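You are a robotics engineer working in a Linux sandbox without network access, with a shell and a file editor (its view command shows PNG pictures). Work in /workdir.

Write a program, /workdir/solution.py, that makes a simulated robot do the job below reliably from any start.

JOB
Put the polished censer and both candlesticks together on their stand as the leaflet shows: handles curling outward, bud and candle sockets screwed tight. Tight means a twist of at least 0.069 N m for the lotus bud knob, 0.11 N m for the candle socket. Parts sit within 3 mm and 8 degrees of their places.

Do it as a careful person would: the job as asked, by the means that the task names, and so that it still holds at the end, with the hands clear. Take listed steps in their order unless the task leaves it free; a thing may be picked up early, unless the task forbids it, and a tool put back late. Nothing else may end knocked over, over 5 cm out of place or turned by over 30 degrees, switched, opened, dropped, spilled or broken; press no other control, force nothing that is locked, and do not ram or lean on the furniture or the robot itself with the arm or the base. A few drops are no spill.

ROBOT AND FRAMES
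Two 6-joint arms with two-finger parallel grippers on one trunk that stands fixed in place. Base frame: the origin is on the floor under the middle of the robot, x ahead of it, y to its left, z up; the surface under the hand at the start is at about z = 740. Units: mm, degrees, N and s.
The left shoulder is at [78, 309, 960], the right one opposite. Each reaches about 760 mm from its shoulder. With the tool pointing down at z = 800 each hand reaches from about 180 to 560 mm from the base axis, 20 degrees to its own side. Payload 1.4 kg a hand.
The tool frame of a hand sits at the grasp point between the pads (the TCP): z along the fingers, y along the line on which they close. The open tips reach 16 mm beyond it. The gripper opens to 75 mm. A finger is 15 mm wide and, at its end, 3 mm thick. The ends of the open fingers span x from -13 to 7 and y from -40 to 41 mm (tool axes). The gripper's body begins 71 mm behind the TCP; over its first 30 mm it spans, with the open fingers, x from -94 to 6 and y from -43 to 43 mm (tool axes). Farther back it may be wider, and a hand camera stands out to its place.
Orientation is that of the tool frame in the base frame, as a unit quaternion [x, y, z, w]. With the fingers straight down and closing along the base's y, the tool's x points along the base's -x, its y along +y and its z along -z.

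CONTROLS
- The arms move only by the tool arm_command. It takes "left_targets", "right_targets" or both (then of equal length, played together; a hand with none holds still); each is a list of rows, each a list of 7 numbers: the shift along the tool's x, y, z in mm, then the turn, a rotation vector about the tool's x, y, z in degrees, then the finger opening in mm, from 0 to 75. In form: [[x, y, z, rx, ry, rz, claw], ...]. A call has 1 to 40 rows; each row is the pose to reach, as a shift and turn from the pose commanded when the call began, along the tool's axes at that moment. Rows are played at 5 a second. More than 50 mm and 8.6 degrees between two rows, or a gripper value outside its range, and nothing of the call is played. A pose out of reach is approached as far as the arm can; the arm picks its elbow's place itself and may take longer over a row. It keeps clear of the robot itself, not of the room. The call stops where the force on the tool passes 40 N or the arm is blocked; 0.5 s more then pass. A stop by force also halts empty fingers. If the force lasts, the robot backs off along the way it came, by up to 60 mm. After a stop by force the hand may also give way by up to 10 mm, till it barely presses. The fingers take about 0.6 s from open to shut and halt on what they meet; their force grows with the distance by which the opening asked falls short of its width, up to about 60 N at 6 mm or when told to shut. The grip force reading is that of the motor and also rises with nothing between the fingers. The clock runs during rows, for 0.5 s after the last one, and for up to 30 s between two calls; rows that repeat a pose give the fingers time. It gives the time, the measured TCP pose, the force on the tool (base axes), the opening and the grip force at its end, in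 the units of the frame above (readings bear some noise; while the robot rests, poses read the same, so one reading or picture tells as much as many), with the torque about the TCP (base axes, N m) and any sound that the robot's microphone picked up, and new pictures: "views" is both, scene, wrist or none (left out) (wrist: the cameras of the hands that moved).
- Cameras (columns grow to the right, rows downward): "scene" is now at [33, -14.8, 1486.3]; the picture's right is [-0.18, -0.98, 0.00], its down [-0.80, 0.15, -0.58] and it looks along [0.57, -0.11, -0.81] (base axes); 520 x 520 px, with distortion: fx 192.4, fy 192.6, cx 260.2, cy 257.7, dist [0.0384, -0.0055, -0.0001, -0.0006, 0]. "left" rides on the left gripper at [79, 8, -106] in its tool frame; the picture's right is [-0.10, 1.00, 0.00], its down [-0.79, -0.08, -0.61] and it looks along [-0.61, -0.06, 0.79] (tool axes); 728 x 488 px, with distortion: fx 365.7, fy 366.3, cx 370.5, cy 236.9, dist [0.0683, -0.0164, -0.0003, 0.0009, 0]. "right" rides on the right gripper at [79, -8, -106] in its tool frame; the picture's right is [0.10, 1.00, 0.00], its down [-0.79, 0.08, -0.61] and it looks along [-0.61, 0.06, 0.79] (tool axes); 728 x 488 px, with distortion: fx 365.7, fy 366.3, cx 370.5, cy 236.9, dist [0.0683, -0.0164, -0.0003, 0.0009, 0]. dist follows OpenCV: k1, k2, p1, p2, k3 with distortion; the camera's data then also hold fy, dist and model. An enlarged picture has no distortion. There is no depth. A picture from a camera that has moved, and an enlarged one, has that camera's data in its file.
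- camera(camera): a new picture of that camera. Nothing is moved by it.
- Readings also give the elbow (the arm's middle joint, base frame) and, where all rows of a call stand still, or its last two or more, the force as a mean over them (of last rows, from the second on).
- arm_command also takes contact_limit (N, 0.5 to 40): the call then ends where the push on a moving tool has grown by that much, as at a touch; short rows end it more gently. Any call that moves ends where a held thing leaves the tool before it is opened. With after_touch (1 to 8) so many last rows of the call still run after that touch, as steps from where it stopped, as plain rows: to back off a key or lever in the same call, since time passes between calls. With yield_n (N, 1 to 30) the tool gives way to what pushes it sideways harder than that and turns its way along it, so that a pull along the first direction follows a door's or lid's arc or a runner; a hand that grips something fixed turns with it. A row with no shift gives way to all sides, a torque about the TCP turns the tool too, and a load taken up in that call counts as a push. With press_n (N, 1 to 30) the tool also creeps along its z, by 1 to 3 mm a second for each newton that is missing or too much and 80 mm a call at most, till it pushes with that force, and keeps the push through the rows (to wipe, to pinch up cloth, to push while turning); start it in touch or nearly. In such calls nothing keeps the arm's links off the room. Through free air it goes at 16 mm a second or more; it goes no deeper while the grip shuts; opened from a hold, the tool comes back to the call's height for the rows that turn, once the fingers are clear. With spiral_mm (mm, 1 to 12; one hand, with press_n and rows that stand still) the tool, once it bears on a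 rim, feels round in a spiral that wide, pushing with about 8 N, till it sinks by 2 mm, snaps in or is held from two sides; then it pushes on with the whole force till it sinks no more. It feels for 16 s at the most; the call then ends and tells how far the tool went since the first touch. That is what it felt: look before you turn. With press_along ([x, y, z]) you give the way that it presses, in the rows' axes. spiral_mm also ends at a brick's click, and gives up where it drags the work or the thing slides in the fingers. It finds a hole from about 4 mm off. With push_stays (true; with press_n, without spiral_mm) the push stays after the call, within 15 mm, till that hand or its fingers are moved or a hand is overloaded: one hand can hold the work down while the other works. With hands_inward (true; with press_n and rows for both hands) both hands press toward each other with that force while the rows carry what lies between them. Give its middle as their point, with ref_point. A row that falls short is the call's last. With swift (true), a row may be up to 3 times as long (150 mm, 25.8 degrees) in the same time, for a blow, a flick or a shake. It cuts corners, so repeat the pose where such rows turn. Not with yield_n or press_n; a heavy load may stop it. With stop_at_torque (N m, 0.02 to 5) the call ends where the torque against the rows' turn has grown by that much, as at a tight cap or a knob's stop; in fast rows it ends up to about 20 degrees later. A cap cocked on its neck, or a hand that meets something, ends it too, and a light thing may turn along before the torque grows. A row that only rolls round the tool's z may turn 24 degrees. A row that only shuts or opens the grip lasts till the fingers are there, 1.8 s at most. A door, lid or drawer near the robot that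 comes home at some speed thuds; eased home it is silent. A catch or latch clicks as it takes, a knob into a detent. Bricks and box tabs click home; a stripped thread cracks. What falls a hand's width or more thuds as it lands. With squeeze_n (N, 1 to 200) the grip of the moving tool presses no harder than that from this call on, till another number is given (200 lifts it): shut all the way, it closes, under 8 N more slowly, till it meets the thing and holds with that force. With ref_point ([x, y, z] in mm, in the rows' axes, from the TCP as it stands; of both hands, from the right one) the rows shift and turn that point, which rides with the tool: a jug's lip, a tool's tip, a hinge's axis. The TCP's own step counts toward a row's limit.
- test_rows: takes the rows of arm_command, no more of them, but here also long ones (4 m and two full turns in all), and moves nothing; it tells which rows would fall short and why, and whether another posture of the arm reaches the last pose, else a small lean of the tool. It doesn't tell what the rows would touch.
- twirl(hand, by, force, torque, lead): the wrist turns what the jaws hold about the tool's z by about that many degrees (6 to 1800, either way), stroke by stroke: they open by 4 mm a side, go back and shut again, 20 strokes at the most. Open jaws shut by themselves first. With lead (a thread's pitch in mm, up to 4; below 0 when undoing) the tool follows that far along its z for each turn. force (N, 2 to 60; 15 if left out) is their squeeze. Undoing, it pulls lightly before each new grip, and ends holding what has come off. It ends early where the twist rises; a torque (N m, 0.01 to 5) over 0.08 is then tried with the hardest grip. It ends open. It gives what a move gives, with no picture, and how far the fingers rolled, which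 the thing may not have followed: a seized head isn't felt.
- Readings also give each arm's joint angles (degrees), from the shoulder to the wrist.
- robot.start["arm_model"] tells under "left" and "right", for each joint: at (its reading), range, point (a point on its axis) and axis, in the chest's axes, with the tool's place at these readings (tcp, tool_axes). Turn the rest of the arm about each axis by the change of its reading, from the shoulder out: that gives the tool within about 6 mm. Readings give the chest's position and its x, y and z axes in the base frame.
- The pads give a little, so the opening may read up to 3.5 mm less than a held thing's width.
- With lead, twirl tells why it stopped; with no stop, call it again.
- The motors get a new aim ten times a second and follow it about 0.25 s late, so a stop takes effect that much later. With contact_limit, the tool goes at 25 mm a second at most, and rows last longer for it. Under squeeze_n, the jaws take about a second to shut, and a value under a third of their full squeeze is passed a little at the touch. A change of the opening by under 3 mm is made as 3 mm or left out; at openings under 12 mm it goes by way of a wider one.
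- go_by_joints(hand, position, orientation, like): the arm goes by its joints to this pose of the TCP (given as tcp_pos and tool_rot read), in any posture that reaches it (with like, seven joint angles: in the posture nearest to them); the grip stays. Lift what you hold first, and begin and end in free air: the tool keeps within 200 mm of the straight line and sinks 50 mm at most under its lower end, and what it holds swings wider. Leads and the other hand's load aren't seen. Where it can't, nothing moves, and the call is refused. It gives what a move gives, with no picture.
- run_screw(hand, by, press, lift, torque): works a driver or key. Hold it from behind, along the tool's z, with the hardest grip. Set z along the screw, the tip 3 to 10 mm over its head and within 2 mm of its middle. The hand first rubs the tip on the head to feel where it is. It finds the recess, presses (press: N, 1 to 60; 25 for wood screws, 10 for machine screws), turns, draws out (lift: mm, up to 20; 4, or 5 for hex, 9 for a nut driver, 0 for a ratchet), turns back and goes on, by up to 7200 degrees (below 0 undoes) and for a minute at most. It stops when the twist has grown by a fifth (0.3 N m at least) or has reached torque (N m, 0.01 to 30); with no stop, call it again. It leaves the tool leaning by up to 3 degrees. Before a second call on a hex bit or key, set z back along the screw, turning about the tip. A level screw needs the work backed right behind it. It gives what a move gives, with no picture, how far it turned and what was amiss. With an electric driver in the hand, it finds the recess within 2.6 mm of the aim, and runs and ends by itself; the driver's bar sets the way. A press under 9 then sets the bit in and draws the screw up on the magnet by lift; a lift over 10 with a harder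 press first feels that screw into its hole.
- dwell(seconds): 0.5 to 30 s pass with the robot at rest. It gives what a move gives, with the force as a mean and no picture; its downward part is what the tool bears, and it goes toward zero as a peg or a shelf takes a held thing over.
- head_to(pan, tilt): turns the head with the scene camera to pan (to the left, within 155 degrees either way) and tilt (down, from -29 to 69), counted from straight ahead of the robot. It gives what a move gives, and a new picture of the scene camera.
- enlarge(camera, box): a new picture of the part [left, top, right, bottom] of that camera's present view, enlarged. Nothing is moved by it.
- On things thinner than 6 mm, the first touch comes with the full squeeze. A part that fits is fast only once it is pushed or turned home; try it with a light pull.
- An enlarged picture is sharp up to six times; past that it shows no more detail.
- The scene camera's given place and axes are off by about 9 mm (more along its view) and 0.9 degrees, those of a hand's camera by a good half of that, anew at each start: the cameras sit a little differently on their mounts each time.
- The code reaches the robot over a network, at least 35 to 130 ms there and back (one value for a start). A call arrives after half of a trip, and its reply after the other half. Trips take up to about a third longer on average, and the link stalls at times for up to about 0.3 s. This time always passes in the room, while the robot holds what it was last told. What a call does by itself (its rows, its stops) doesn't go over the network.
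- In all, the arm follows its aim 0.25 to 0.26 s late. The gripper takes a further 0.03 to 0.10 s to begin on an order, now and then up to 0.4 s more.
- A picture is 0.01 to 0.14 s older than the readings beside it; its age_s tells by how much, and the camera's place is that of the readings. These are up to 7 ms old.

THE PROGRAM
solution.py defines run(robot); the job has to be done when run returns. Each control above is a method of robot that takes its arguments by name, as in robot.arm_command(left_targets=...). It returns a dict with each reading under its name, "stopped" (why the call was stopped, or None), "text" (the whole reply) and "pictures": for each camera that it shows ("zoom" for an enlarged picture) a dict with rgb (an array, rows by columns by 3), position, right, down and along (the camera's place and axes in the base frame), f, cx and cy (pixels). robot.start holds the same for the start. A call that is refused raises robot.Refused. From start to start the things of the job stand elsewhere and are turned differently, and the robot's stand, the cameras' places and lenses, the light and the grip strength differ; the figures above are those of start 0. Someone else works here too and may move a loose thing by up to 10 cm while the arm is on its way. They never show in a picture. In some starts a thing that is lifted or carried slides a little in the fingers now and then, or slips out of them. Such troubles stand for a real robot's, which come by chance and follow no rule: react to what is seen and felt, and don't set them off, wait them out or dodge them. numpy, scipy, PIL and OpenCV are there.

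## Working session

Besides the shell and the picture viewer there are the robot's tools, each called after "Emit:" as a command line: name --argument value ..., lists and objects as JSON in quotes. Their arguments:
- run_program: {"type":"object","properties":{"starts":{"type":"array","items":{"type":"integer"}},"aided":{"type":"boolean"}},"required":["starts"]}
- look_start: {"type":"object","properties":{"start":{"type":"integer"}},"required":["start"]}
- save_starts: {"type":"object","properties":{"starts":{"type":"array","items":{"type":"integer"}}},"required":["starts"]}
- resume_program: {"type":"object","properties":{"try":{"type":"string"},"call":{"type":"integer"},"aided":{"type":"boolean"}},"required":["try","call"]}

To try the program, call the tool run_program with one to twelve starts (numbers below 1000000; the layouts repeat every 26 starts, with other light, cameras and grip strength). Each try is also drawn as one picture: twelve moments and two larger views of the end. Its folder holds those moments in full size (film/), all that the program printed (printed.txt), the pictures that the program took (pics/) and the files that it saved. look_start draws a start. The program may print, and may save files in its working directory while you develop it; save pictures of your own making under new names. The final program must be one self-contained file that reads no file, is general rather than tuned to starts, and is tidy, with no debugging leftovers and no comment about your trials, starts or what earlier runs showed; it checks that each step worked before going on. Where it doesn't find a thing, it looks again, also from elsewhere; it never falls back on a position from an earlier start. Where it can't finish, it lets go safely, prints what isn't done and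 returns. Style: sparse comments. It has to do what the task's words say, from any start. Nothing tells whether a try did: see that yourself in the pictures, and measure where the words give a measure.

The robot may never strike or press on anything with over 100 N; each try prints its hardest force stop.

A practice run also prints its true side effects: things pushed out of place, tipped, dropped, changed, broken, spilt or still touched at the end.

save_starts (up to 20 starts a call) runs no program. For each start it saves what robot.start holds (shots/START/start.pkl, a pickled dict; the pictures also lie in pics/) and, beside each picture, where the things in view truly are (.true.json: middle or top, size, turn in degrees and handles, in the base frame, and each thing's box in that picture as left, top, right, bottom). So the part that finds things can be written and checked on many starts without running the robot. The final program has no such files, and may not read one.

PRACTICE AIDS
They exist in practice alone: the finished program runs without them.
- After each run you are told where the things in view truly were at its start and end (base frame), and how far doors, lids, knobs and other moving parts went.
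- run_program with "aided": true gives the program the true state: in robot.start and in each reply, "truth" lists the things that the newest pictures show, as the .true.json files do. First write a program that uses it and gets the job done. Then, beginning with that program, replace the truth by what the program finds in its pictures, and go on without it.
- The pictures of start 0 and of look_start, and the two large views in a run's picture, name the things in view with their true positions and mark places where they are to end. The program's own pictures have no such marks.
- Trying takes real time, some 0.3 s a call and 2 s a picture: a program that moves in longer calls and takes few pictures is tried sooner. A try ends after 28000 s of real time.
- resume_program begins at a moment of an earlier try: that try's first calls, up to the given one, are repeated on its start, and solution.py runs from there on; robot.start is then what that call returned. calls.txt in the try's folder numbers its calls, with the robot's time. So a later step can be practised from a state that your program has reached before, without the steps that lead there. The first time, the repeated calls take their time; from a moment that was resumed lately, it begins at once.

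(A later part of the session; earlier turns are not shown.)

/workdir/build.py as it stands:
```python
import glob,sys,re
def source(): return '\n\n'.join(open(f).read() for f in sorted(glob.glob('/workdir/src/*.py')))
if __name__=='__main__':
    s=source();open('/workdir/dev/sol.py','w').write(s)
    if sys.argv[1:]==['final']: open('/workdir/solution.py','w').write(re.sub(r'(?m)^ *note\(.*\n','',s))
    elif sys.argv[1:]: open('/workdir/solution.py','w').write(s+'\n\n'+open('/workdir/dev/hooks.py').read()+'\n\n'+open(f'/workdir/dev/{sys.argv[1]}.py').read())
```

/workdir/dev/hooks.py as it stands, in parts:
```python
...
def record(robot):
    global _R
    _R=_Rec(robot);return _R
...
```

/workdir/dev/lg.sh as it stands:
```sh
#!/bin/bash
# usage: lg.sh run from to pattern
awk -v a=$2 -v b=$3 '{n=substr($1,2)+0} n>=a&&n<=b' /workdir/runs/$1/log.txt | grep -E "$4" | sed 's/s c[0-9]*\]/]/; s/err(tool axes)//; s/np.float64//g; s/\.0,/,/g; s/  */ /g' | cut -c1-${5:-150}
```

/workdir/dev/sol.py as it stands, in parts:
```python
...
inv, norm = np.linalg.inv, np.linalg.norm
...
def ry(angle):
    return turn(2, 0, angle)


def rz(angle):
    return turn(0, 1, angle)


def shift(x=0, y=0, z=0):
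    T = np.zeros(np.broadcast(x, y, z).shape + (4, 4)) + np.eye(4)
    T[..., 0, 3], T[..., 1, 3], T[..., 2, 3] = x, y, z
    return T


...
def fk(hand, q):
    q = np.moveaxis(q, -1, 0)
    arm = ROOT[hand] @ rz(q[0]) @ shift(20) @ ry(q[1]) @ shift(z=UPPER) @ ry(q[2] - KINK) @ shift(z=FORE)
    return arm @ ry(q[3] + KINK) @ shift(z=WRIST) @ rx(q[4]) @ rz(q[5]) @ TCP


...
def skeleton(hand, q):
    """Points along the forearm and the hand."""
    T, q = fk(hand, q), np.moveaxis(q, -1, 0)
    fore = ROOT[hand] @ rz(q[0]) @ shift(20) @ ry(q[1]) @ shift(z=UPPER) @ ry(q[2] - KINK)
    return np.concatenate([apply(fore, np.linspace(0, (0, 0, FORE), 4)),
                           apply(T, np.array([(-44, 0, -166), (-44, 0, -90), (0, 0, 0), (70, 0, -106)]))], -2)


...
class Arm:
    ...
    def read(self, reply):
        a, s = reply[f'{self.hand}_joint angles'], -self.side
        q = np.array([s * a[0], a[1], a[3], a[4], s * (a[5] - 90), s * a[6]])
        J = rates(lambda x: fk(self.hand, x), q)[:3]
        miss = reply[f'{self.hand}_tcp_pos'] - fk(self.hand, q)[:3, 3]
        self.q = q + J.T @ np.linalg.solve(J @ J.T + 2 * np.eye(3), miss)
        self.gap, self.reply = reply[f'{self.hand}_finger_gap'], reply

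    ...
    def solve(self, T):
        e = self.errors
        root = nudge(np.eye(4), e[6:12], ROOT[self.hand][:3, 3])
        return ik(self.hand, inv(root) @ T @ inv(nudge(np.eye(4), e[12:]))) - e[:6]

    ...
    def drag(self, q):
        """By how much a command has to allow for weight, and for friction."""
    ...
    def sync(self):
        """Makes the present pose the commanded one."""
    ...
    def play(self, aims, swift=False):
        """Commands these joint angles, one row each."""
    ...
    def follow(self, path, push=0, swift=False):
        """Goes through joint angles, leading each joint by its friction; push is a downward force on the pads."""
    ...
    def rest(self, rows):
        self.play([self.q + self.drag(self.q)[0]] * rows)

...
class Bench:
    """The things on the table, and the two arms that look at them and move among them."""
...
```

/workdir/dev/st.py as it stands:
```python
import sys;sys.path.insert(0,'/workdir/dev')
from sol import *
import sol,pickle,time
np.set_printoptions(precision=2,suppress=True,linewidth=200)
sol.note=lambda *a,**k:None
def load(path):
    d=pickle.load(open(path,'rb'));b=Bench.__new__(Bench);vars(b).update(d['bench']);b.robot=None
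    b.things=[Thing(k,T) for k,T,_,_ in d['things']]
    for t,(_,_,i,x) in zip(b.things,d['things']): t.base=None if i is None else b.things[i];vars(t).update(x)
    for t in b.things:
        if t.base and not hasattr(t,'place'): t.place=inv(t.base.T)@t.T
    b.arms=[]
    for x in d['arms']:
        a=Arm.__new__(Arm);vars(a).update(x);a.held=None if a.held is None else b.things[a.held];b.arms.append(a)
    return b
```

```bash
cd /workdir; cat > dev/t_meet.py <<'E'
from st import *
import glob,re
def plays(run):
    out=[]
    with open(f'/workdir/runs/{run}/plays.pkl','rb') as f:
        while 1:
            try: out.append(pickle.load(f))
            except Exception: return out
names='elb f1 f2 wri h1 h2 tcp cam'.split()
for run in sys.argv[1:]:
    meet={int(m.group(1)) for m in re.finditer(r'\[(\d+) .*would meet',open(f'/workdir/runs/{run}/log.txt').read())}
    q={};rows=[]
    for p in plays(run):
        q[p['hand']]=p['q']
        if len(q)==2:
            D=norm(skeleton('left',q['left'])[:,None]-skeleton('right',q['right']),axis=-1)
            i,j=np.unravel_index(D.argmin(),D.shape)
            rows.append((p['n'],D.min(),names[i],names[j],p['n'] in meet))
    print(run,'meet',[(n,round(d),a,b) for n,d,a,b,m in rows if m][:14])
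    print('  closest without',sorted([(round(d),n,a,b) for n,d,a,b,m in rows if not m])[:6])
E
cd dev; OPENBLAS_NUM_THREADS=1 python t_meet.py 043_start11 043_start14 043_start12 043_start0 041_start1 041_start4 041_start6 041_start8; for r in 043_start11 043_start14 043_start12 043_start0; do tail -1 ../runs/$r/log.txt | cut -c1-40; done; grep -h "TEXT" ../runs/04[13]*/log.txt | sed 's/^[^]]*] //; s/[0-9.]\+/N/g' | sort | uniq -c | sort -rn | head -20
```

```text
043_start11 meet [(1067, 159, 'elb', 'h1'), (1102, 161, 'elb', 'h1'), (1178, 157, 'elb', 'h2'), (1227, 159, 'elb', 'h2'), (1291, 142, 'f1', 'h2'), (1295, 143, 'f1', 'h2'), (1301, 149, 'elb', 'h1'), (1302, 149, 'elb', 'h1'), (1316, 149, 'elb', 'h1'), (1317, 149, 'elb', 'h1'), (1318, 149, 'elb', 'h1'), (1333, 149, 'elb', 'h1'), (1334, 149, 'elb', 'h1'), (1342, 155, 'elb', 'h1')]
  closest without [(141, 1260, 'cam', 'tcp'), (142, 1257, 'cam', 'tcp'), (142, 1258, 'cam', 'tcp'), (142, 1259, 'cam', 'tcp'), (143, 1256, 'cam', 'tcp'), (148, 1298, 'f1', 'h2')]
043_start14 meet []
  closest without [(157, 725, 'tcp', 'tcp'), (161, 624, 'tcp', 'tcp'), (162, 629, 'tcp', 'tcp'), (162, 632, 'tcp', 'tcp'), (162, 637, 'tcp', 'tcp'), (162, 706, 'tcp', 'tcp')]
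043_start12 meet []
  closest without [(150, 678, 'tcp', 'tcp'), (150, 685, 'tcp', 'tcp'), (150, 686, 'tcp', 'tcp'), (150, 697, 'tcp', 'tcp'), (151, 679, 'tcp', 'tcp'), (151, 680, 'tcp', 'tcp')]
043_start0 meet []
  closest without [(148, 629, 'tcp', 'tcp'), (150, 530, 'tcp', 'tcp'), (150, 658, 'tcp', 'tcp'), (150, 662, 'tcp', 'tcp'), (150, 663, 'tcp', 'tcp'), (151, 469, 'tcp', 'tcp')]
041_start1 meet []
  closest without [(199, 383, 'h2', 'tcp'), (199, 384, 'h2', 'tcp'), (199, 385, 'h2', 'tcp'), (199, 386, 'h2', 'tcp'), (199, 387, 'h2', 'tcp'), (201, 356, 'tcp', 'tcp')]
041_start4 meet []
  closest without [(189, 465, 'h2', 'tcp'), (189, 608, 'tcp', 'tcp'), (190, 466, 'h2', 'tcp'), (190, 467, 'h2', 'tcp'), (190, 468, 'h2', 'tcp'), (190, 643, 'tcp', 'tcp')]
041_start6 meet []
  closest without [(163, 540, 'cam', 'tcp'), (164, 535, 'cam', 'tcp'), (164, 543, 'cam', 'tcp'), (164, 553, 'cam', 'tcp'), (164, 554, 'cam', 'tcp'), (165, 544, 'cam', 'tcp')]
041_start8 meet []
  closest without [(162, 805, 'tcp', 'tcp'), (166, 764, 'tcp', 'tcp'), (171, 769, 'tcp', 'tcp'), (171, 788, 'tcp', 'tcp'), (171, 789, 'tcp', 'tcp'), (171, 790, 'tcp', 'tcp')]
[1700 2201s c211] survey gone [] new [] 
[1497 2121s c185] STATE 15
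[1585 2305s c220] STATE 15
[1443 2310s c226] STATE 15
     25 TEXT left hand out of reach, approached as far as the arm can: row N (row N: the arm would meet the other arm; short by N mm and N degrees)
      5 TEXT right hand out of reach, approached as far as the arm can: row N (row N: the arm would meet the other arm; short by N mm and N degrees)
      5 TEXT left hand out of reach, approached as far as the arm can: row N (row N: joint N at its end (N is at the shoulder); short by N mm and N degrees)
      2 TEXT left hand out of reach, approached as far as the arm can: row N (row N: joint N, N at its end (N is at the shoulder); short by N mm and N degrees)
      2 TEXT heard: thud
```

```bash
cd /workdir/dev; cat t_peg.py t_ear2.py ac.py ed.py; cat x5.py x1.py; ls ../runs/043*/across*.pkl | wc -l
```

```text
import sys;sys.path.insert(0,'/workdir/dev')
from t_ear2 import *
P=[];last=None
for f in sorted(glob.glob('/workdir/runs/04[13]*/across*.pkl')):
    d=pickle.load(open(f,'rb'))
    if last is not None and norm(last-d['T'][:3,3])<15: continue
    last=d['T'][:3,3];r=prep(f)
    if r: P.append(r)
def shape(p):
    t,c,h,L,a0,a1,b0,b1,w=p
    return Shape([slab([(t, t, 0), (h, h, c), (h, h, L)]),
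                     plate([(a0, a1, L), (b0, b1, 36.5), (-3.5, 12.9, 42), (-1.6, 15.6, 45.1), (.3, 13.4, 48.2),
                            (1.9, 12.8, 50.8), (3.7, 13.5, 53.7), (5.1, 15.5, 56), (17.5, 17.7, 57.4)], w),
                     plate([(19.2 - 6.4 * np.cos(a), 19.2 + 6.4 * np.cos(a), 50.8 + 6.4 * np.sin(a))
                            for a in np.linspace(-1.4, 1.4, 9)], 3.4)], step=.8, crease=21.5)
def run(p):
    sh=shape(p);tot=0
    for v,bowl,oth,h,d in P:
        px=v.f/v.local(h.T[:3,3])[2];T0=v.T
        b=Body(sh,h.T,spread((1,.25,1,1,2,1),h.T));fit(v,[b],oth,reach=np.array([1.2,.6,.4])*px);v.T=T0;tot+=b.score
    return tot/len(P)
p=np.array([2.3,1.5,3.2,12.9,-5.5,10.5,-3.9,8.1,3.2]);best=run(p);print(len(P),best)
for step in (.4,.2,.1):
    for i in range(len(p)):
        for s in (1,-1):
            while 1:
                q=p.copy();q[i]+=s*step;r=run(q)
                if r>best+.0005: p,best=q,r
                else: break
    print(step,p,best,flush=True)
import sys;sys.path.insert(0,'/workdir/dev')
from st import *
import glob,re
EARS=Shape([boxes([(30,56.15,-7.05,7.05,37),(30,56.15,-7.05,7.05,53.3)]),slab([(3.4,2.9,53.3),(3.4,2.9,40)],44.2)],step=.5)
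BODY=Shape([lathe([(14.6, 17.9), (32.7, 28.8), (36.5, 37.8), (36.5, 43.6), (33.9, 51.9), (27.4, 58.1),(27, 68.8)])])
def prep(f):
    d=pickle.load(open(f,'rb'))
    if d['bodies'][0][0]=='block' or not any(k=='bowl' for k,_ in d['bodies']) or d['gap']>16: return
    v=View(dict(rgb=d['rgb'],f=d['f'],cx=d['c'][0],cy=d['c'][1]),d['T'])
    bs=[Body(SHAPES[k],T) for k,T in d['bodies']];bowl=[T for k,T in d['bodies'] if k=='bowl'][0];h=bs[-1]
    if apply(inv(bowl),h.T[:3,3])[0]<0: bowl=bowl@rz(180)
    oth=[b for b in bs[:-1] if b.shape is not SHAPES['bowl']]+[Body(BODY,bowl)]+[Body(Sh,d['tool']@shift(y=s*d['gap']/2)) for s,Sh in FINGER_SHAPES.items()]
    return v,bowl,oth,h,d
if __name__=='__main__':
  for run in sys.argv[1:]:
    ls=open(f'/workdir/runs/{run}/log.txt').read().split('\n');out=[]
    for a,b,c in zip(ls,ls[1:],ls[2:]):
        if '] across' in a and '] entry' in b:
            n=int(a[1:].split()[0]);r=prep(f'/workdir/runs/{run}/across{n:04d}.pkl')
            if not r: continue
            v,bowl,oth,h,d=r;px=v.f/v.local(h.T[:3,3])[2]
            e=Body(EARS,bowl,spread((1.5,.1,1.5,.3,.3,.3),bowl));fit(v,[e],oth+[h],reach=np.array([2.4,1.2,.6,.4])*px)
            tip=apply(inv(e.T),h.T[:3,3])-(44.2,0,53.3);s=unit(apply(inv(e.T),v.T[:3,3])-(44.2,0,53.3));on=tip-s*tip[2]/s[2]
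            ty=np.sign(d['tool'][:3,1]@bowl[:3,1])
            out.append(f"{n}:{'IN ' if '] seated' in c else ''}{tip.round(1)}>{on[:2].round(1)}".replace('  ',' '))
    print(run,'; '.join(out))
import sys;sys.path.insert(0,'/workdir/dev')
from st import *
from PIL import Image,ImageDraw
def crop(path,half=17,out=480,ov=False):
    d=pickle.load(open(path,'rb'));v=View(dict(rgb=d['rgb'],f=d['f'],cx=d['c'][0],cy=d['c'][1]),d['T'])
    bodies=[Body(SHAPES[k],T) for k,T in d['bodies']];h=bodies[-1]
    u=v.project(h.T[:3,3]);px=v.f/v.local(h.T[:3,3])[2];r=half*px
    im=Image.fromarray(d['rgb']).transform((out,out),Image.EXTENT,(u[0]-r+.5,u[1]-r+.5,u[0]+r+.5,u[1]+r+.5),Image.BICUBIC)
    im=im.point(lambda x:255*(x/255)**.7)
    dr=ImageDraw.Draw(im)
    if ov:
        for b in bodies:
            for p in outline(v,b,bodies,3000).u:
                x,y=(p-u+r)*out/2/r;dr.ellipse((x-1,y-1,x+1,y+1),fill=(255,0,255))
    dr.text((4,4),path[-22:]);return im
if __name__=='__main__':
    fs=sys.argv[1:];n=len(fs);S=1440//n if n>3 else 480
    M=Image.new('RGB',(S*n,2*S))
    for i,f in enumerate(fs):
        r,c=f.split(':');p=f'/workdir/runs/{r}/across{int(c):04d}.pkl'
        M.paste(crop(p,out=S),(S*i,0));M.paste(crop(p,out=S,ov=True),(S*i,S))
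    M.save('/tmp/m.jpg',quality=92)
def sub(p,old,new):
    p='/workdir/'+p;s=open(p).read();assert s.count(old)==1,(p,old,s.count(old));open(p,'w').write(s.replace(old,new))
def cut(p,a,b,new):
    p='/workdir/'+p;s=open(p).read();i=s.index(a);j=s.index(b,i) if b else len(s);open(p,'w').write(s[:i]+new+s[j:])
A,S,V,D,W,P,J,H=['src/'+f+'.py' for f in 'a_base b_shapes c_vision d_arm e_world f_plan g_job h_run'.split()];K='dev/hooks.py'
def run(robot):
    robot=record(robot)
    import glob
    best=None
    for f in glob.glob('/workdir/runs/*/state_*.pkl'):
        if f<'/workdir/runs/036': continue
        d=pickle.load(open(f,'rb'));a=Arm(robot,'left');b=Arm(robot,'right');e=norm(d['arms'][0]['q']-a.q)+norm(d['arms'][1]['q']-b.q)
        if best is None or e<best[0]: best=e,f
    B=load_state(robot,best[1]);note(best)
    assemble(B)
310
```

```bash
cd /workdir/dev; grep -h "viewpoint" ../runs/043_start{14,12,0}/log.txt | cut -c1-90 | head -20; OPENBLAS_NUM_THREADS=1 python t_ear2.py 043_start14 043_start12 043_start0
```

```text
[368 558s c43] viewpoint right 2.41 17.69 309.79 [ 60.   6. 125.  29.  26.  57.]
[623 842s c83] viewpoint right -2.11 26.18 270.24 [ 50.   8. 116.  50.  31.  85.]
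[782 1022s c101] viewpoint right 5.10 23.34 318.12 [ 60.  -5. 125.  39.  39.  66.]
[867 1122s c110] viewpoint right 37.62 23.76 500.66 [77. 30. 84. 36. 23. 41.]
[927 1206s c115] viewpoint right 8.08 15.25 365.42 [ 77.  11. 117.  32.  34.  64.]
[455 730s c75] viewpoint right 18.54 20.92 345.22 [ 80.  13. 108.  48.  40.  73.]
[509 806s c83] viewpoint right 30.34 28.68 398.78 [79. 15. 89. 69. 39. 80.]
[669 982s c110] viewpoint right -9.11 13.51 271.51 [41. 66. 52. 17. -1. -4.]
[727 1059s c115] viewpoint right 27.43 23.08 393.18 [78. 18. 97. 64. 27. 89.]
[894 1239s c146] viewpoint right -2.46 14.04 348.27 [ 33.  55.  68.  14. -13. -16.]
[955 1319s c151] viewpoint right 36.29 22.85 361.62 [ 70.  14. 106.  51.  29.  70.]
[1120 1522s c170] viewpoint left -1.05 15.74 300.87 [ 30.  22. 123.  33.  35.  86.]
[207 370s c92] viewpoint right 15.12 19.65 321.18 [ 33.  37.  94.  30. -27. -59.]
[442 785s c109] viewpoint right 18.50 21.65 298.70 [ 72.  20. 101.  46.  34.  64.]
[668 1050s c143] viewpoint right -12.70 13.37 354.94 [ 32.  56.  64.  19. -28. -35.]
[734 1140s c149] viewpoint right 16.13 24.00 363.62 [ 78.  15. 101.  67.  30.  92.]
[797 1225s c157] viewpoint right -8.25 12.35 428.01 [ 24.  59.  56.  47. -35. -66.]
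[852 1300s c162] viewpoint right 37.04 14.90 363.05 [ 74.  15. 112.  41.  35.  65.]
043_start14 412:[-1.3 -1.4 1.4]>[-1.5 2.5]; 435:[ 0.3 -1.2 1.2]>[0.2 2. ]; 457:[ 0.5 -2.4 0.9]>[0.3 0.2]; 491:[ 1.7 -0.3 0.9]>[1.6 2.2]; 517:[-2.7 0.4 0.8]>[-2.8 2.8]; 555:[4.2 0.2 0.7]>[4.1 2.1]; 580:[-3.3 0.5 0.7]>[-3.4 2.4]; 636:[-2.5 -0.5 0.9]>[-2.5 1.2]; 676:[-1.1 -2.2 0.8]>[-1.1 -0.7]; 718:[-1. -1.4 0.6]>[-0.9 -0.3]; 831:IN [ 0.1 -2.1 -5.9]>[ 1.5 -14.9]; 962:IN [ 0.4 0.9 -7.7]>[-3.9 27.1]
043_start12 486:IN [ 0.6 -1.8 -4.7]>[ 4.7 -13.3]; 533:[ 2.1 -0.4 -1.1]>[1.1 1.4]; 561:[ 1. -0.3 -1.2]>[-0.1 1.6]; 579:[ 3.2 -0.4 -1. ]>[2.3 1.2]; 602:[ 2.4 0.6 -1.1]>[1.4 2.4]; 615:[-0.6 -0.2 -1.1]>[-1.6 1.5]; 638:[ 3.1 -0.3 -0.7]>[2.5 0.8]; 658:[-3.4 0.3 -1. ]>[-4.3 1.8]; 748:[ 0.7 0.6 -1.3]>[-0.6 3.3]; 767:[ 0.9 0.2 -1.4]>[-0.6 3.1]; 783:[-7.3 0.5 5.3]>[ -1.5 -10.5]; 812:[ 3.4 1.2 -1.3]>[1.9 4. ]; 835:[-2.  1. -1.5]>[-3.7 4.2]; 860:[ 3.4 1.2 -1.3]>[2. 3.9]; 883:[-2.7 0.1 -1.9]>[-4.8 4. ]; 977:[ 2.3 0.3 -1. ]>[0.9 2.3]; 994:[ 1.9 1.1 -1.7]>[-0.5 4.5]; 1012:IN [ 0.8 -0.3 -4.7]>[-5.8 8.5]; 1166:IN [ 70.5  1.8 -65.5]>[1569.  677.6]
043_start0 468:[0.8 0.4 1.2]>[-0.2 3.2]; 499:[1.5 0.2 0.8]>[0.8 2.1]; 529:[1.2 0.3 0.4]>[0.9 1.2]; 559:[ 2.5 -0.3 0.4]>[2.1 0.7]; 600:[-0.4 -0.1 0.1]>[-0.5 0.2]; 628:[ 4.3 -0.1 0.9]>[3.6 2.1]; 657:[-1.9 0.8 0.7]>[-2.5 2.5]; 770:IN [-0.3 -1.4 -3.3]>[ 1.8 -8.5]; 888:IN [ 1.1 -0.1 -4.7]>[-9.1 13.7]
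```

```bash
cd /workdir; OPENBLAS_NUM_THREADS=1 python dev/ac.py 043_start14:457 043_start0:600 043_start14:718 043_start0:529
```

```text
(no output)
```

View /tmp/m.jpg

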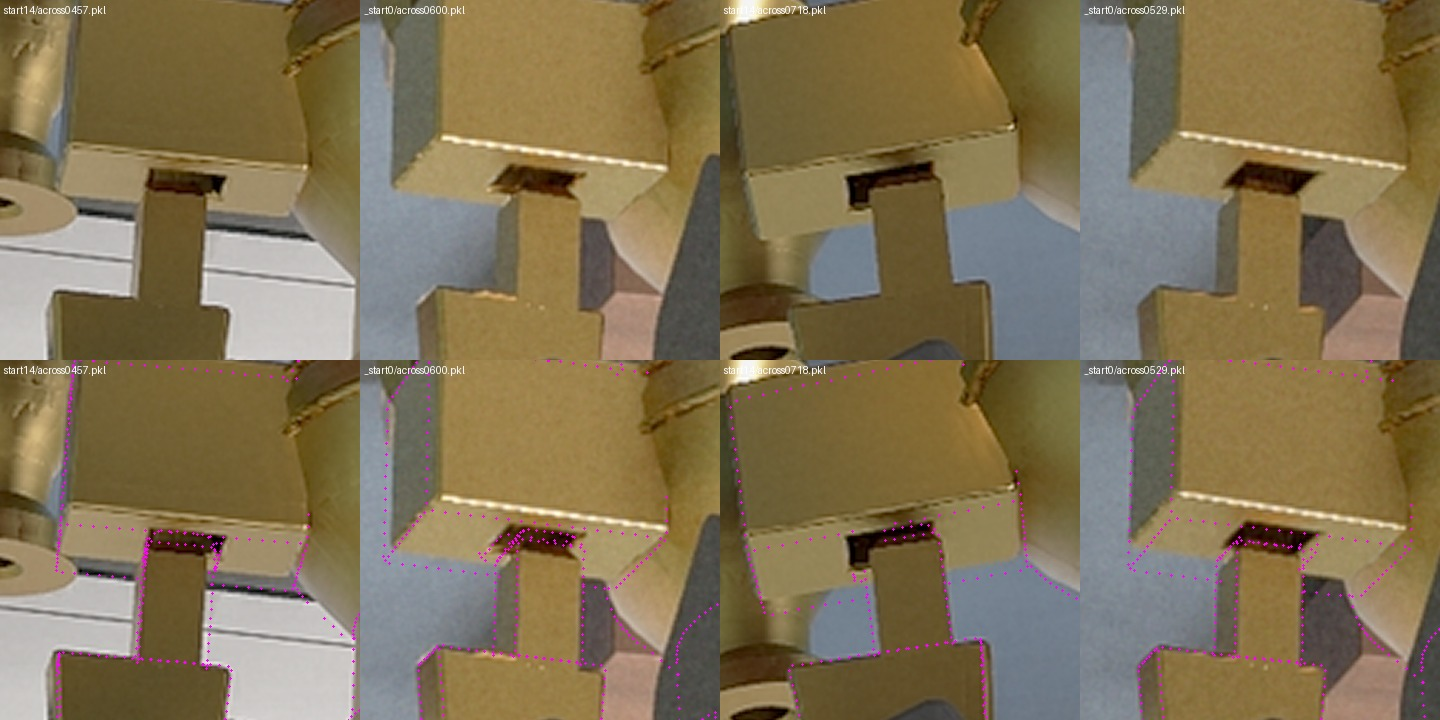

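```bash
cd /workdir; dev/lg.sh 043_start14 364 600 "over|entry|seated|TROUB" 110; echo; dev/lg.sh 043_start0 440 660 "over|entry|seated|TROUB" 110 | head -40
```

```text
[376 568] over [ 5.67 -3.84 20.71 -1.54 -0.85 0.74]
[385 578] over [ 2.68 -3.73 20.26 -1.22 -0.72 0.14]
[397 591] over [ 4.55 -3.6 19.08 -1.09 -1.55 0.24]
[410 608] entry [-0.68 0.63 -0.53 0.84 0.73 0.25]
[412 608] entry [-1.5 1.91 -0.33 1.15 0.88 0.96]
[419 614] over [-0.49 0.99 4.27 0.73 0.57 0.74]
[426 621] over [ 1.45 -0.08 3.96 0.42 0.69 0.95]
[433 631] entry [-0.78 0.1 -1.15 0.47 1.38 0.11]
[435 631] entry [-1.36 -0.22 -0.74 0.47 1.66 0.21]
[442 637] over [ 1.48 -0.84 8.04 -0.15 -0.05 0.65]
[455 654] entry [-0.28 0.23 -1.16 0.23 1.04 0.01]
[457 654] entry [-2.58 -0.48 -0.91 0.22 1.28 -0.09]
[464 660] over [0.7 2.34 3.67 1.17 0.29 0.84]
[476 674] over [-0.73 -2.41 4.36 0.06 0.67 0.24]
[489 690] entry [-0.69 -0.94 -1.25 0.47 0.84 -0.04]
[491 690] entry [-0.48 -1.73 -0.83 0.43 0.75 0.07]
[498 697] over [-0.87 3.14 2.09 1.33 -0.02 -0.26]
[508 707] over [-0.41 0.02 2.16 -0.23 -0.06 -0.46]
[515 717] entry [-0.47 1.61 -1.27 0.46 -0.12 -0.41]
[517 717] entry [ 0.28 2.84 -0.76 1.35 -0.22 -0.51]
[524 723] over [ 1.39 -0.03 8.04 0.68 -0.12 0.86]
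[540 741] over [ 0.07 -5.83 9.04 -0.64 0.46 0.33]
[543 744] over [ 1.3 -4.3 9.31 -0.21 0.23 0.55]
[553 757] entry [-0.94 -3.04 -1.88 -0.07 1. 0.17]
[555 757] entry [ 0.08 -4.1 -1.04 -0.07 0.76 0.4 ]
[562 763] over [-0.3 3.7 5.48 1.29 -0.18 -0.41]
[569 770] over [ 1.01 2.67 5.88 0.68 -0.14 -0.21]
[578 782] entry [-0.25 3.17 -1.14 1.13 0.46 -0.24]
[580 782] entry [ 0.31 3.39 -0.87 0.95 0.39 -0.42]
[582 786] TROUBLE the handle does not go in [([476, 372, 779.0], 3, 0), ([432, -51, 873.0], -97, 2)]

[450 796] over [1.82 0.82 5.61 0.01 0.3 0.22]
[462 810] over [ 1.43 -1.89 5.81 -0.41 0.15 -0. ]
[466 817] entry [-0.13 -0.78 -0.78 0.31 0.91 -0.08]
[468 817] entry [ 0.18 -0.51 -0.84 0.18 0.94 0.26]
[475 824] over [1.49 0.95 5.49 0.15 0.42 0.61]
[491 843] over [ 1.51 -2.18 6.4 -0.09 -0.32 -0.2 ]
[497 852] entry [-0.55 -1.2 -0.59 0.27 0.81 -0.13]
[499 852] entry [-0. -1.23 -1.2 -0.08 0.95 0.25]
[506 859] over [1.38 1.88 5.19 0.49 0.5 0.24]
[519 874] over [ 1.25 -1.35 5.68 -0.02 0.5 0. ]
[527 886] entry [-0.24 -1.03 -1.5 0.38 1.32 -0.05]
[529 886] entry [ 0.08 -1.02 -1.88 0.15 1.51 0.31]
[536 893] over [ 0.17 0.62 5.38 0.33 0.11 -0.13]
[552 912] over [ 0.73 -3.05 5.44 -0.55 -0. -0.28]
[557 920] entry [-0.98 -1.88 -1.54 0.1 0.79 -0.32]
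[559 920] entry [-0.52 -1.64 -1.05 -0.04 0.68 -0.11]
[566 927] over [ 0.3 1.1 6.79 0.51 -0.17 -0.31]
[582 946] over [ 3.38 2.24 6.92 0.73 -0.87 -0.23]
[596 962] over [ 2.51 0.17 7.05 0.15 -0.47 -0.51]
[598 966] entry [-0.22 1.64 -1.27 0.81 0.71 -0.52]
[600 966] entry [-0.16 1.31 -1.19 0.49 1.1 -0.33]
[607 973] over [-1.73 -1.15 4.24 -0.12 0.71 0.28]
[615 982] over [ 0.14 -5.46 4.78 -0.6 0.2 -0.02]
[622 989] over [ 2.01 -2.22 4.57 0.35 -0.42 -0.12]
[626 996] entry [-1.11 -3.94 -1.5 0.03 0.9 -0.24]
[628 996] entry [-0.56 -3.99 -1.03 0.29 -0.13 -0.51]
[635 1003] over [-0.11 0.69 6.31 -0.22 -0.05 0.14]
[645 1014] over [ 3.07 2.51 6.45 0.3 -1.24 0.07]
[655 1028] entry [ 0.2 2.74 -1.03 0.42 0.06 0.1 ]
[657 1028] entry [ 0.93 2.8 -0.81 0.47 -0.05 0.16]
[659 1032] TROUBLE the handle does not go in [([367, 96, 874.0], -97, 1), ([616, 196, 779.0], -2, 0)]
```

```bash
cd /workdir; cat > dev/t_low.py <<'E'
from st import *
def plays(run):
    out=[]
    with open(f'/workdir/runs/{run}/plays.pkl','rb') as f:
        while 1:
            try: out.append(pickle.load(f))
            except Exception: return out
if __name__=='__main__':
  for run in sys.argv[1:]:
    P=plays(run);k=0
    for a,p,nx in zip(P,P[1:],P[2:]):
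        if p['by'][:3]==['follow','lower','insert'] and p['held']=='handle' and a['by'][0]=='line_up':
            i=P.index(p) if 0 else None
            f=lambda q:(fk(p['hand'],q)@p['grip'])[:3,3]
            def side(q): 
                r=q.copy();r[1]=p['q0'][1];return (f(r)-f(p['q0'])).round(1)
            print(p['n'],'dq',(p['q']-p['q0']).round(2),'dz',(f(p['q'])-f(p['q0']))[2].round(1),'drift',side(p['q']),'then',(nx['q']-p['q']).round(2) if nx['by'][0]=='lower' else '',side(nx['q']) if nx['by'][0]=='lower' else '')
E
cd dev; OPENBLAS_NUM_THREADS=1 python t_low.py 043_start14 043_start0 | sed 's/  */ /g'; OPENBLAS_NUM_THREADS=1 python - <<'E'
from t_low import *
P=plays('043_start0')
for p in P:
    if 475<p['n']<498: print(p['n'],p['by'][0],'dq',(p['q']-p['q0']).round(2),'pulse',(p['aims'][0]-p['q0']).round(2))
E
```

```text
409 dq [-0.06 2.32 -0.1 0.36 -0.11 -0.01] dz -19.5 drift [-1.2 0.7 0.3] then [ 0.03 0.07 -0.13 0.08 0.02 -0. ] [-0.9 0.7 0.9]
432 dq [-0.05 0.75 -0.43 0.3 -0.01 0. ] dz -4.5 drift [ 0.1 -0.6 1.9] then [ 0.03 -0.42 0.91 -0.54 0.02 0. ] [-1. 0.5 -2.2]
454 dq [-0.09 1.14 -0.4 0.27 -0.1 0.01] dz -7.9 drift [ 0.2 -0.7 1.8] then [ 0.03 -0.06 0.13 -0.08 -0.01 -0. ] [ 0.2 -0.3 1.1]
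488 dq [-0.01 0.88 -0.49 0.33 -0.1 -0.01] dz -5.4 drift [ 0.7 -0.2 2.1] then [-0.02 -0.12 0.27 -0.13 0.01 0. ] [ 0.1 -0. 0.9]
514 dq [-0.08 0.25 0.2 -0.06 -0.1 -0.01] dz -3.1 drift [-0.8 0.1 -1. ] then [ 0.05 0.16 -0.3 0.16 0.01 0. ] [-0. 0. 0.4]
552 dq [-0.06 1.14 0.04 0.13 -0.01 -0. ] dz -10.0 drift [-1. 0.1 -0.3] then [-0.02 0.31 -0.6 0.3 0. -0. ] [-0.1 -0.8 2.5]
577 dq [-0.04 0.85 -0.13 0.19 -0.02 0. ] dz -6.7 drift [-0.4 -0. 0.6] then [ 0.04 -0.2 0.43 -0.26 0.02 -0.01] [-0.9 0.6 -1.3]
633 dq [-0.05 1.65 0.09 0.05 -0.19 0.01] dz -14.6 drift [-0.4 0.6 -0.5] then [ 0.02 0.2 -0.4 0.21 -0.01 -0. ] [0.3 0.2 1.2]
673 dq [-0.04 0.31 0.4 -0.1 0.01 0.1 ] dz -4.5 drift [-1.2 0.5 -1.8] then [-0.03 -0.42 0.83 -0.51 -0.03 -0.09] [-2.5 1.2 -5.5]
715 dq [-0.03 2.79 -0.78 0.63 -0.09 -0.01] dz -20.4 drift [ 0.3 -0.2 3.4] then [-0. 0.01 0. -0.01 -0. 0. ] [ 0.3 -0.2 3.4]
750 dq [-0.01 1.71 -0.15 -0.06 0.06 0.01] dz -11.0 drift [ 1.4 -0.3 0.6] then 
828 dq [-0.07 1.76 -0.29 0.34 -0.07 -0.01] dz -13.7 drift [-0.5 -0.1 1.2] then [ 0.06 0.99 -0.63 0.07 0.08 0.01] [ 1.7 -1.6 4.2]
900 dq [ 0.01 1.49 -0.13 -0.12 -0.01 -0. ] dz -9.5 drift [ 1.2 -0. 0.2] then [-0.01 0.52 -0.09 -0. 0.01 -0. ] [ 1.8 -0.2 0.5]
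959 dq [-0.02 1.15 0.02 -0.15 0.01 -0.01] dz -8.8 drift [ 0.5 -0.5 -0.1] then [-0.06 0.55 -0.19 -0.03 0.08 0.01] [ 1.1 -1.7 0.7]
465 dq [-0.08 1.07 -0.08 0.03 0.09 -0. ] dz -6.1 drift [-0.1 -0.9 0.4] then [ 0.04 0.02 -0.01 -0.02 0.02 0. ] [ 0.2 -0.8 0.5]
496 dq [-0.03 1.16 -0.01 0.01 0.12 -0. ] dz -6.9 drift [-0.3 -0.6 0.1] then [-0.06 0.04 -0.06 0.01 0.08 0. ] [-0.3 -1.3 0.4]
526 dq [-0.01 1.07 0.03 -0.06 0.11 -0.01] dz -6.5 drift [-0.1 -0.4 -0. ] then [-0.06 0.14 -0.02 -0.14 0.13 0. ] [ 0.1 -1.5 0.1]
556 dq [-0.08 1.11 -0.01 -0.01 0.04 -0. ] dz -6.7 drift [-0.3 -0.6 0. ] then [-0.05 0.03 0. -0.02 -0.03 0.01] [-0.3 -0.8 0. ]
597 dq [ 0.05 1.37 -0.05 0.07 -0.02 0.01] dz -8.1 drift [0.2 0.3 0.2] then [-0.08 -0.01 0.04 -0.06 -0.01 -0.01] [ 0. -0.1 0.1]
625 dq [ 0.04 0.96 -0.02 0. 0.09 0. ] dz -5.7 drift [ 0.1 -0.1 0.1] then [-0.09 0.15 -0.09 -0.02 0.14 0. ] [ 0.2 -1.3 0.6]
654 dq [ 0.05 1.29 -0.07 0.04 0.02 -0.01] dz -7.5 drift [0.3 0.1 0.3] then [-0.05 0.06 0.03 -0.01 0.07 0. ] [-0.1 -0.3 0.2]
698 dq [ 0. 0.94 0.1 -0.31 -0. 0. ] dz -8.9 drift [ 0.9 -0. -0.2] then 
768 dq [ 0.07 1.9 -0.04 -0.03 0.11 0. ] dz -11.2 drift [ 0.4 -0.2 0.3] then 
815 dq [ 0.11 1.03 0. -0.21 -0.03 -0.09] dz -9.4 drift [1.1 1. 0.2] then 
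886 dq [ 0.07 2.08 -0.04 -0.22 0.01 -0. ] dz -11.4 drift [ 1.4 -0.1 0.1] then 
476 line_up dq [-0.09 -0.01  0.   -0.09 -0.11  0.4 ] pulse [-0.48 -0.2  -0.13 -0.71  0.07  1.09]
477 line_up dq [ 0.02  0.01 -0.01 -0.31  0.19  0.  ] pulse [ 0.   -0.2  -0.13 -0.66  1.17  0.  ]
478 line_up dq [ 0.05 -0.    0.    0.    0.02 -0.  ] pulse [ 0.   -0.2  -0.13  0.63  1.02  0.  ]
479 line_up dq [ 0.13  0.01 -0.02  0.08  0.39  0.  ] pulse [ 0.   -0.2  -0.13  0.8   1.29  0.  ]
480 line_up dq [-0.25 -0.03  0.02  0.33 -0.38 -0.01] pulse [-0.59 -0.2  -0.13  0.96 -1.04  0.  ]
481 line_up dq [ 0.12  0.01 -0.   -0.01  0.09  0.  ] pulse [ 0.   -0.2  -0.13 -0.75  0.86 -0.  ]
482 line_up dq [ 0.05 -0.04  0.03 -0.1   0.17  0.  ] pulse [ 0.   -0.2  -0.13 -0.92  0.98 -0.  ]
483 line_up dq [-0.04  0.02 -0.02 -0.03  0.02  0.  ] pulse [ 0.   -0.2  -0.13 -0.85  0.9  -0.  ]
484 line_up dq [-0.09 -0.02  0.04 -0.25  0.1  -0.01] pulse [ 0.   -0.2  -0.13 -0.96  0.97 -0.  ]
485 line_up dq [-0.03 -0.02  0.    0.01  0.02 -0.  ] pulse [ 0.   -0.2  -0.13  0.55 -0.77  0.  ]
486 line_up dq [ 0.04  0.04 -0.03  0.25 -0.32  0.01] pulse [ 0.   -0.2  -0.13  0.68 -1.02  0.  ]
487 line_up dq [ 0.12  0.04 -0.04 -0.1  -0.01  0.  ] pulse [ 0.   -0.2  -0.13 -0.65  0.87  0.  ]
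488 line_up dq [ 0.04  0.01 -0.01 -0.01  0.08  0.  ] pulse [ 0.   -0.2  -0.13 -0.06  1.25  0.  ]
489 line_up dq [ 0.06 -0.01  0.    0.01  0.32 -0.  ] pulse [ 0.   -0.2  -0.13  0.48  1.49  0.  ]
492 line_up dq [-0.06 -0.03  0.02 -0.02 -0.18  0.  ] pulse [ 0.   -0.2  -0.13 -0.06 -0.92  0.  ]
493 line_up dq [ 0.13  0.07 -0.06  0.05  0.09 -0.01] pulse [ 0.5  -0.2  -0.13  0.47  1.01  0.  ]
494 line_up dq [-0.13 -0.01 -0.01 -0.01 -0.18 -0.  ] pulse [ 0.   -0.2  -0.13 -0.06 -0.7   0.  ]
495 line_up dq [ 0.24  0.    0.   -0.    0.28  0.  ] pulse [ 0.51 -0.2  -0.13  0.49  1.11  0.  ]
496 follow dq [-0.03  1.16 -0.01  0.01  0.12 -0.  ] pulse [ 0.    1.78 -0.13 -0.06  0.08 -0.  ]
497 lower dq [-0.06  0.04 -0.06  0.01  0.08  0.  ] pulse [ 0.03  2.14 -0.11 -0.06 -0.04  0.  ]
```

```bash
cd /workdir; cat > dev/x9.py <<'E'
def run(robot):
    robot=record(robot);b=Bench(robot);out=[]
    for a in b.arms: a.sync()
    a=b.arms[0]
    def rec(tag,r,extra=None):
        out.append(dict(tag=tag,t=r['time'],j=np.array(r['left_joint angles']),p=np.array(r['left_tcp_pos']),rot=np.array(r['left_tool_rot']),x=extra))
    for P in ((370,96,950),(520,250,940)):
        T=shift(*P)@rz(-40)@ry(180-15)
        a.follow(np.linspace(a.q,a.solve(T),14)[1:]);rec('move',a.reply)
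        for k in range(4): rec('dwell',robot.dwell(seconds=.5))
        a.sync();rec('sync',a.reply)
        for k in range(3): rec('dwell',robot.dwell(seconds=.5))
        for j in (4,0,3):
            for s,d in ((1,.15),(1,.3),(-1,.15),(-1,.3),(1,.45),(-1,.45)):
                a.read(robot.dwell(seconds=.5))
                e=np.eye(6)[j];sag,fr=a.drag(a.q);q=a.q
                a.play([q+sag+e*s*(d+fr-.12)]*2+[q+sag+e*s*d]);rec('pulse',a.reply,(j,s,d))
                for k in range(3): rec('dwell',robot.dwell(seconds=.5))
        for k in range(4):
            a.rest(3);rec('rest',a.reply)
    pickle.dump(out,open('out.pkl','wb'))
E
python build.py x9
```

```text
(no output)
```

Emit:
run_program --starts '[0]' --aided true

```text
start 0: the program ran to its end; ended at 245 s after 208 calls; force stops 0; side effects: none; picture: runs/044_start0/film.png
truly, at the start (base frame, mm): altar stand middle [634.0, -49.0, 752.0], turned -97.0 degrees; censer plinth middle [408.0, 304.0, 751.0], turned 5.0 degrees; censer bowl middle [572.0, -463.0, 774.0], turned 90.0 degrees; censer lid middle [501.0, 55.0, 758.0], turned -157.0 degrees; censer handle middle [618.0, 252.0, 779.0], turned -2.0 degrees; candlestick foot middle [513.0, -102.0, 794.0], turned 141.0 degrees; candlestick stem middle [495.0, 242.0, 767.0], turned 169.0 degrees; wax dish middle [386.0, 209.0, 746.0], turned -134.0 degrees; censer handle middle [616.0, 196.0, 779.0], turned -2.0 degrees; candlestick foot middle [383.0, -489.0, 794.0], turned -44.0 degrees; candlestick stem middle [343.0, -189.0, 767.0], turned 106.0 degrees; wax dish middle [641.0, -325.0, 746.0], turned 60.0 degrees; lotus bud knob middle [359.0, -1.0, 750.0], turned -153.0 degrees; candle socket middle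 [499.0, 126.0, 751.0], turned 10.0 degrees; candle socket middle [429.0, -265.0, 751.0], turned 83.0 degrees
truly, at the end (base frame, mm): altar stand middle [634.0, -49.0, 752.0], turned -97.0 degrees; censer plinth middle [408.0, 304.0, 751.0], turned 5.0 degrees; censer bowl middle [572.0, -463.0, 774.0], turned 90.0 degrees; censer lid middle [501.0, 55.0, 758.0], turned -157.0 degrees; censer handle middle [618.0, 252.0, 779.0], turned -2.0 degrees; candlestick foot middle [513.0, -102.0, 794.0], turned 141.0 degrees; candlestick stem middle [495.0, 242.0, 767.0], turned 169.0 degrees; wax dish middle [386.0, 209.0, 746.0], turned -134.0 degrees; censer handle middle [616.0, 196.0, 779.0], turned -2.0 degrees; candlestick foot middle [383.0, -489.0, 794.0], turned -44.0 degrees; candlestick stem middle [343.0, -189.0, 767.0], turned 106.0 degrees; wax dish middle [641.0, -325.0, 746.0], turned 60.0 degrees; lotus bud knob middle [359.0, -1.0, 750.0], turned -153.0 degrees; candle socket middle [499.0, 126.0, 751.0], turned 10.0 degrees; candle socket middle [429.0, -265.0, 751.0], turned 83.0 degrees; handle block middle [607.0, 224.0, 751.0], turned -92.0 degrees
```

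```bash
cd /workdir; python - <<'E'
import pickle,numpy as np
np.set_printoptions(precision=1,suppress=True,linewidth=200)
o=pickle.load(open('runs/044_start0/out.pkl','rb'))
ref=None;line=''
for a,b in zip(o,o[1:]):
    p=b['p'];u=(p[:2]-(60,300))/np.linalg.norm(p[:2]-(60,300));R=np.array([[u[0],u[1],0],[-u[1],u[0],0],[0,0,1]])
    if b['tag']!='dwell':
        print(line);ref=a;line=f"{b['tag']} {b['x'] or ''} dj{(b['j']-a['j'])[[0,1,3,4,5]]}"
    line+=' '+str(R@(p-ref['p'])).replace('  ',' ')
print(line)
E
```

```text
Traceback (most recent call last):
  File "<stdin>", line 9, in <module>
TypeError: 'NoneType' object is not subscriptable
```

```bash
cd /workdir; python - <<'E'
import pickle,numpy as np
np.set_printoptions(precision=1,suppress=True,linewidth=200)
o=pickle.load(open('runs/044_start0/out.pkl','rb'))
ref=o[0];line=''
for a,b in zip(o,o[1:]):
    p=b['p'];u=(p[:2]-(60,300))/np.linalg.norm(p[:2]-(60,300));R=np.array([[u[0],u[1],0],[-u[1],u[0],0],[0,0,1]])
    if b['tag']!='dwell':
        print(line);ref=a;line=f"{b['tag']} {b['x'] or ''} dj{(b['j']-a['j'])[[0,1,3,4,5]]}"
    line+=' '+str(R@(p-ref['p'])).replace('  ',' ')
print(line)
E
```

```text
 [ 1.1 -0.8 0.1] [ 1.2 -0.7 0.2] [ 1.4 -0.7 0.2] [ 1.6 -0.7 0.3]
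sync  dj[-0.1  0.   0.   0.   0. ] [-0.4 0.6 0.3] [-0.4 0.6 0.3] [-0.3 0.6 0.3] [-0.3 0.6 0.3]
pulse (4, 1, 0.15) dj[-0.1  0.   0.   0.   0. ] [0. 0. 0.1] [0. 0. 0.1] [0. 0. 0.1] [-0.1 0.1 0.1]
pulse (4, 1, 0.3) dj[ 0.1  0.   0.   0.  -0.3] [ 0.1 -0.9 -0.2] [ 0.1 -0.9 -0.2] [ 0.1 -0.9 -0.1] [ 0.1 -0.9 -0.1]
pulse (4, -1, 0.15) dj[0.1 0.  0.  0.  0.2] [ 0. -0.2 0. ] [ 0. -0.2 0.1] [ 0. -0.2 0.1] [ 0. -0.2 0.1]
pulse (4, -1, 0.3) dj[-0.1  0.   0.   0.   0.1] [0.1 0.6 0. ] [0. 0.5 0. ] [0. 0.5 0. ] [0. 0.5 0. ]
pulse (4, 1, 0.45) dj[-0.1  0.   0.   0.  -0.4] [-0. -0.1 0. ] [0. 0. 0.] [0. 0. 0.1] [ 0.1 -0.  0.1]
pulse (4, -1, 0.45) dj[ 0.   0.  -0.1  0.   0.2] [0. 0. 0.1] [0. 0. 0.2] [0.1 0.1 0.2] [0.1 0.1 0.2]
pulse (0, 1, 0.15) dj[ 0.   0.   0.   0.  -0.1] [0.1 0.1 0.1] [0.1 0.1 0.1] [0.1 0.1 0.1] [0.1 0.1 0.1]
pulse (0, 1, 0.3) dj[0. 0. 0. 0. 0.] [-0.  0.2 0.1] [-0.  0.2 0.1] [-0.  0.2 0.1] [-0.  0.2 0.1]
pulse (0, -1, 0.15) dj[ 0.2 -0.1  0.   0.   0. ] [-0.3 -0.8 0.2] [-0.3 -0.8 0.2] [-0.4 -0.7 0.2] [-0.4 -0.7 0.1]
pulse (0, -1, 0.3) dj[0.1 0.  0.  0.  0. ] [ 0.1 -1. -0.2] [ 0.1 -1.2 -0.2] [ 0.1 -1.2 -0.2] [-0. -1.2 -0.2]
pulse (0, 1, 0.45) dj[-0.3  0.  -0.1  0.   0. ] [-0.1 2. -0.1] [-0.1 2.  0. ] [-0.1 2.  0. ] [-0. 2. 0.]
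pulse (0, -1, 0.45) dj[0.3 0.  0.  0.  0. ] [ 0.2 -1.8 0.1] [ 0.2 -1.8 0.1] [ 0.3 -1.9 0.1] [ 0.3 -1.9 0.2]
pulse (3, 1, 0.15) dj[0. 0. 0. 0. 0.] [-0.1 0.  0. ] [-0.1 0.  0. ] [-0.1 0.  0. ] [-0.1 0.  0. ]
pulse (3, 1, 0.3) dj[-0.1  0.   0.   0.   0. ] [-0.2 1.  0.1] [-0.2 1.  0.1] [-0.2 1.  0.1] [-0.2 1.  0.1]
pulse (3, -1, 0.15) dj[-0.1  0.   0.  -0.3  0. ] [1.2 0.1 0.1] [1.2 0.1 0.1] [1.2 0.1 0.1] [1.2 0.1 0.2]
pulse (3, -1, 0.3) dj[ 0.1  0.   0.  -0.1  0. ] [ 0.2 -0.1 0. ] [ 0.2 -0.1 0. ] [ 0.2 -0.1 0. ] [ 0.2 -0.1 0.1]
pulse (3, 1, 0.45) dj[-0.1 -0.1  0.1  0.   0. ] [-0.2 0.1 -0.1] [-0.2 0.1 -0.1] [-0.3 0.1 -0.2] [-0.3 0.1 -0.2]
pulse (3, -1, 0.45) dj[ 0.2  0.   0.1 -0.4  0. ] [ 1.5 -1. -0.2] [ 1.5 -1. -0.2] [ 1.5 -1.1 -0.2] [ 1.5 -1.1 -0.3]
rest  dj[0. 0. 0. 0. 0.] [ 0. -0.2 0. ]
rest  dj[0. 0. 0. 0. 0.] [-0.1 -0.1 0. ]
rest  dj[0.1 0.  0.  0.  0. ] [0. 0. 0.]
rest  dj[0. 0. 0. 0. 0.] [0. 0. 0.]
move  dj[-28.1  24.6 -34.7  12.9  -5.8] [136.8 176.8 -12.7] [136.5 176.7 -12.7] [136.6 176.7 -12.7] [136.7 176.7 -12.7] [136.7 176.7 -12.7]
sync  dj[ 0.  -0.1  0.1  0.1  0.1] [-0.7 -0.5 0.4] [-0.7 -0.5 0.4] [-0.7 -0.5 0.4] [-0.7 -0.5 0.4]
pulse (4, 1, 0.15) dj[ 0.1 -0.1  0.   0.   0. ] [-0. -0.5 0.1] [-0. -0.5 0.1] [-0. -0.5 0.1] [-0.1 -0.5 0.1]
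pulse (4, 1, 0.3) dj[ 0.   0.   0.5  0.  -0.1] [-1.2 -0.2 -1.6] [-1.2 -0. -1.7] [-1.2 -0. -1.7] [-1.3 -0. -1.7]
pulse (4, -1, 0.15) dj[ 0.   0.  -0.1  0.   0.1] [-0.  0.1 -0.1] [ 0.  0. -0.1] [0. 0. 0.] [0. 0. 0.]
pulse (4, -1, 0.3) dj[0.  0.  0.  0.  0.1] [0.1 0.1 0.1] [ 0.1 -0.1 0.1] [ 0.1 -0.1 0.2] [ 0.1 -0.1 0.2]
pulse (4, 1, 0.45) dj[ 0.   0.   0.   0.  -0.4] [-0.1 -0.8 -0.2] [-0.1 -0.7 -0.2] [-0. -0.7 -0.2] [-0. -0.7 -0.1]
pulse (4, -1, 0.45) dj[-0.1 -0.1  0.   0.   0.4] [0. 1.6 0. ] [0.1 1.3 0. ] [0.1 1.3 0. ] [0.1 1.3 0. ]
pulse (0, 1, 0.15) dj[-0.1  0.   0.1 -0.1  0. ] [-0.1 0.6 0.1] [-0.2 0.6 0. ] [-0.2 0.6 0. ] [-0.3 0.6 0. ]
pulse (0, 1, 0.3) dj[-0.1  0.   0.1  0.   0. ] [-0.3 0.7 0.1] [-0.3 0.8 0.1] [-0.4 0.8 0.1] [-0.4 0.9 0. ]
pulse (0, -1, 0.15) dj[0.2 0.  0.  0.  0. ] [-0.1 -1.3 0. ] [-0.1 -1.3 0. ] [-0.1 -1.3 0. ] [-0.1 -1.3 0. ]
pulse (0, -1, 0.3) dj[ 0.1 -0.1  0.   0.   0. ] [ 0.2 -1.2 0.1] [ 0.2 -1.2 0.1] [ 0.1 -1.3 0.1] [ 0.1 -1.3 0.2]
pulse (0, 1, 0.45) dj[-0.3  0.   0.1  0.   0. ] [-0.  2.4 0.1] [-0.1 2.4 0. ] [-0.2 2.5 0. ] [-0.3 2.5 0. ]
pulse (0, -1, 0.45) dj[0.3 0.  0.  0.  0. ] [-0.1 -2.3 -0.2] [-0.1 -2.3 -0.2] [-0.1 -2.3 -0.2] [-0. -2.4 -0.1]
pulse (3, 1, 0.15) dj[ 0.   0.  -0.1  0.2  0. ] [-0.3 -0.  0. ] [-0.1 -0.  0.8] [ 0. -0.1 0.9] [ 0.1 -0.1 1. ]
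pulse (3, 1, 0.3) dj[ 0.   0.1 -0.5  0.5  0. ] [-0.2 0.3 2. ] [-0.1 0.3 2.1] [-0.1 0.3 2.2] [-0.  0.2 2.2]
pulse (3, -1, 0.15) dj[0. 0. 0. 0. 0.] [0.2 0.3 0.3] [0.2 0.3 0.3] [-0.  0.4 0.3] [-0.  0.4 0.3]
pulse (3, -1, 0.3) dj[ 0.   0.  -0.2  0.   0. ] [0.4 0. 0.4] [0.9 0.1 0.9] [1. 0.1 1. ] [1.1 0.1 1.1]
pulse (3, 1, 0.45) dj[ 0.   0.  -0.1  0.8  0. ] [-2.7 -0.1 0.4] [-2.6 -0.1 0.5] [-2.6 -0.2 0.6] [-2.5 -0.2 0.6]
pulse (3, -1, 0.45) dj[ 0.   0.  -0.7  0.   0. ] [ 2.8 -0.1 3.5] [ 2.8 -0.1 3.5] [ 2.8 -0.1 3.6] [ 2.8 -0.1 3.6]
rest  dj[0. 0. 0. 0. 0.] [0.1 0. 0.1]
rest  dj[ 0.   0.  -0.1  0.   0. ] [0. 0. 0.1]
rest  dj[0. 0. 0. 0. 0.] [0. 0. 0.]
rest  dj[0. 0. 0. 0. 0.] [0. 0. 0.]
```

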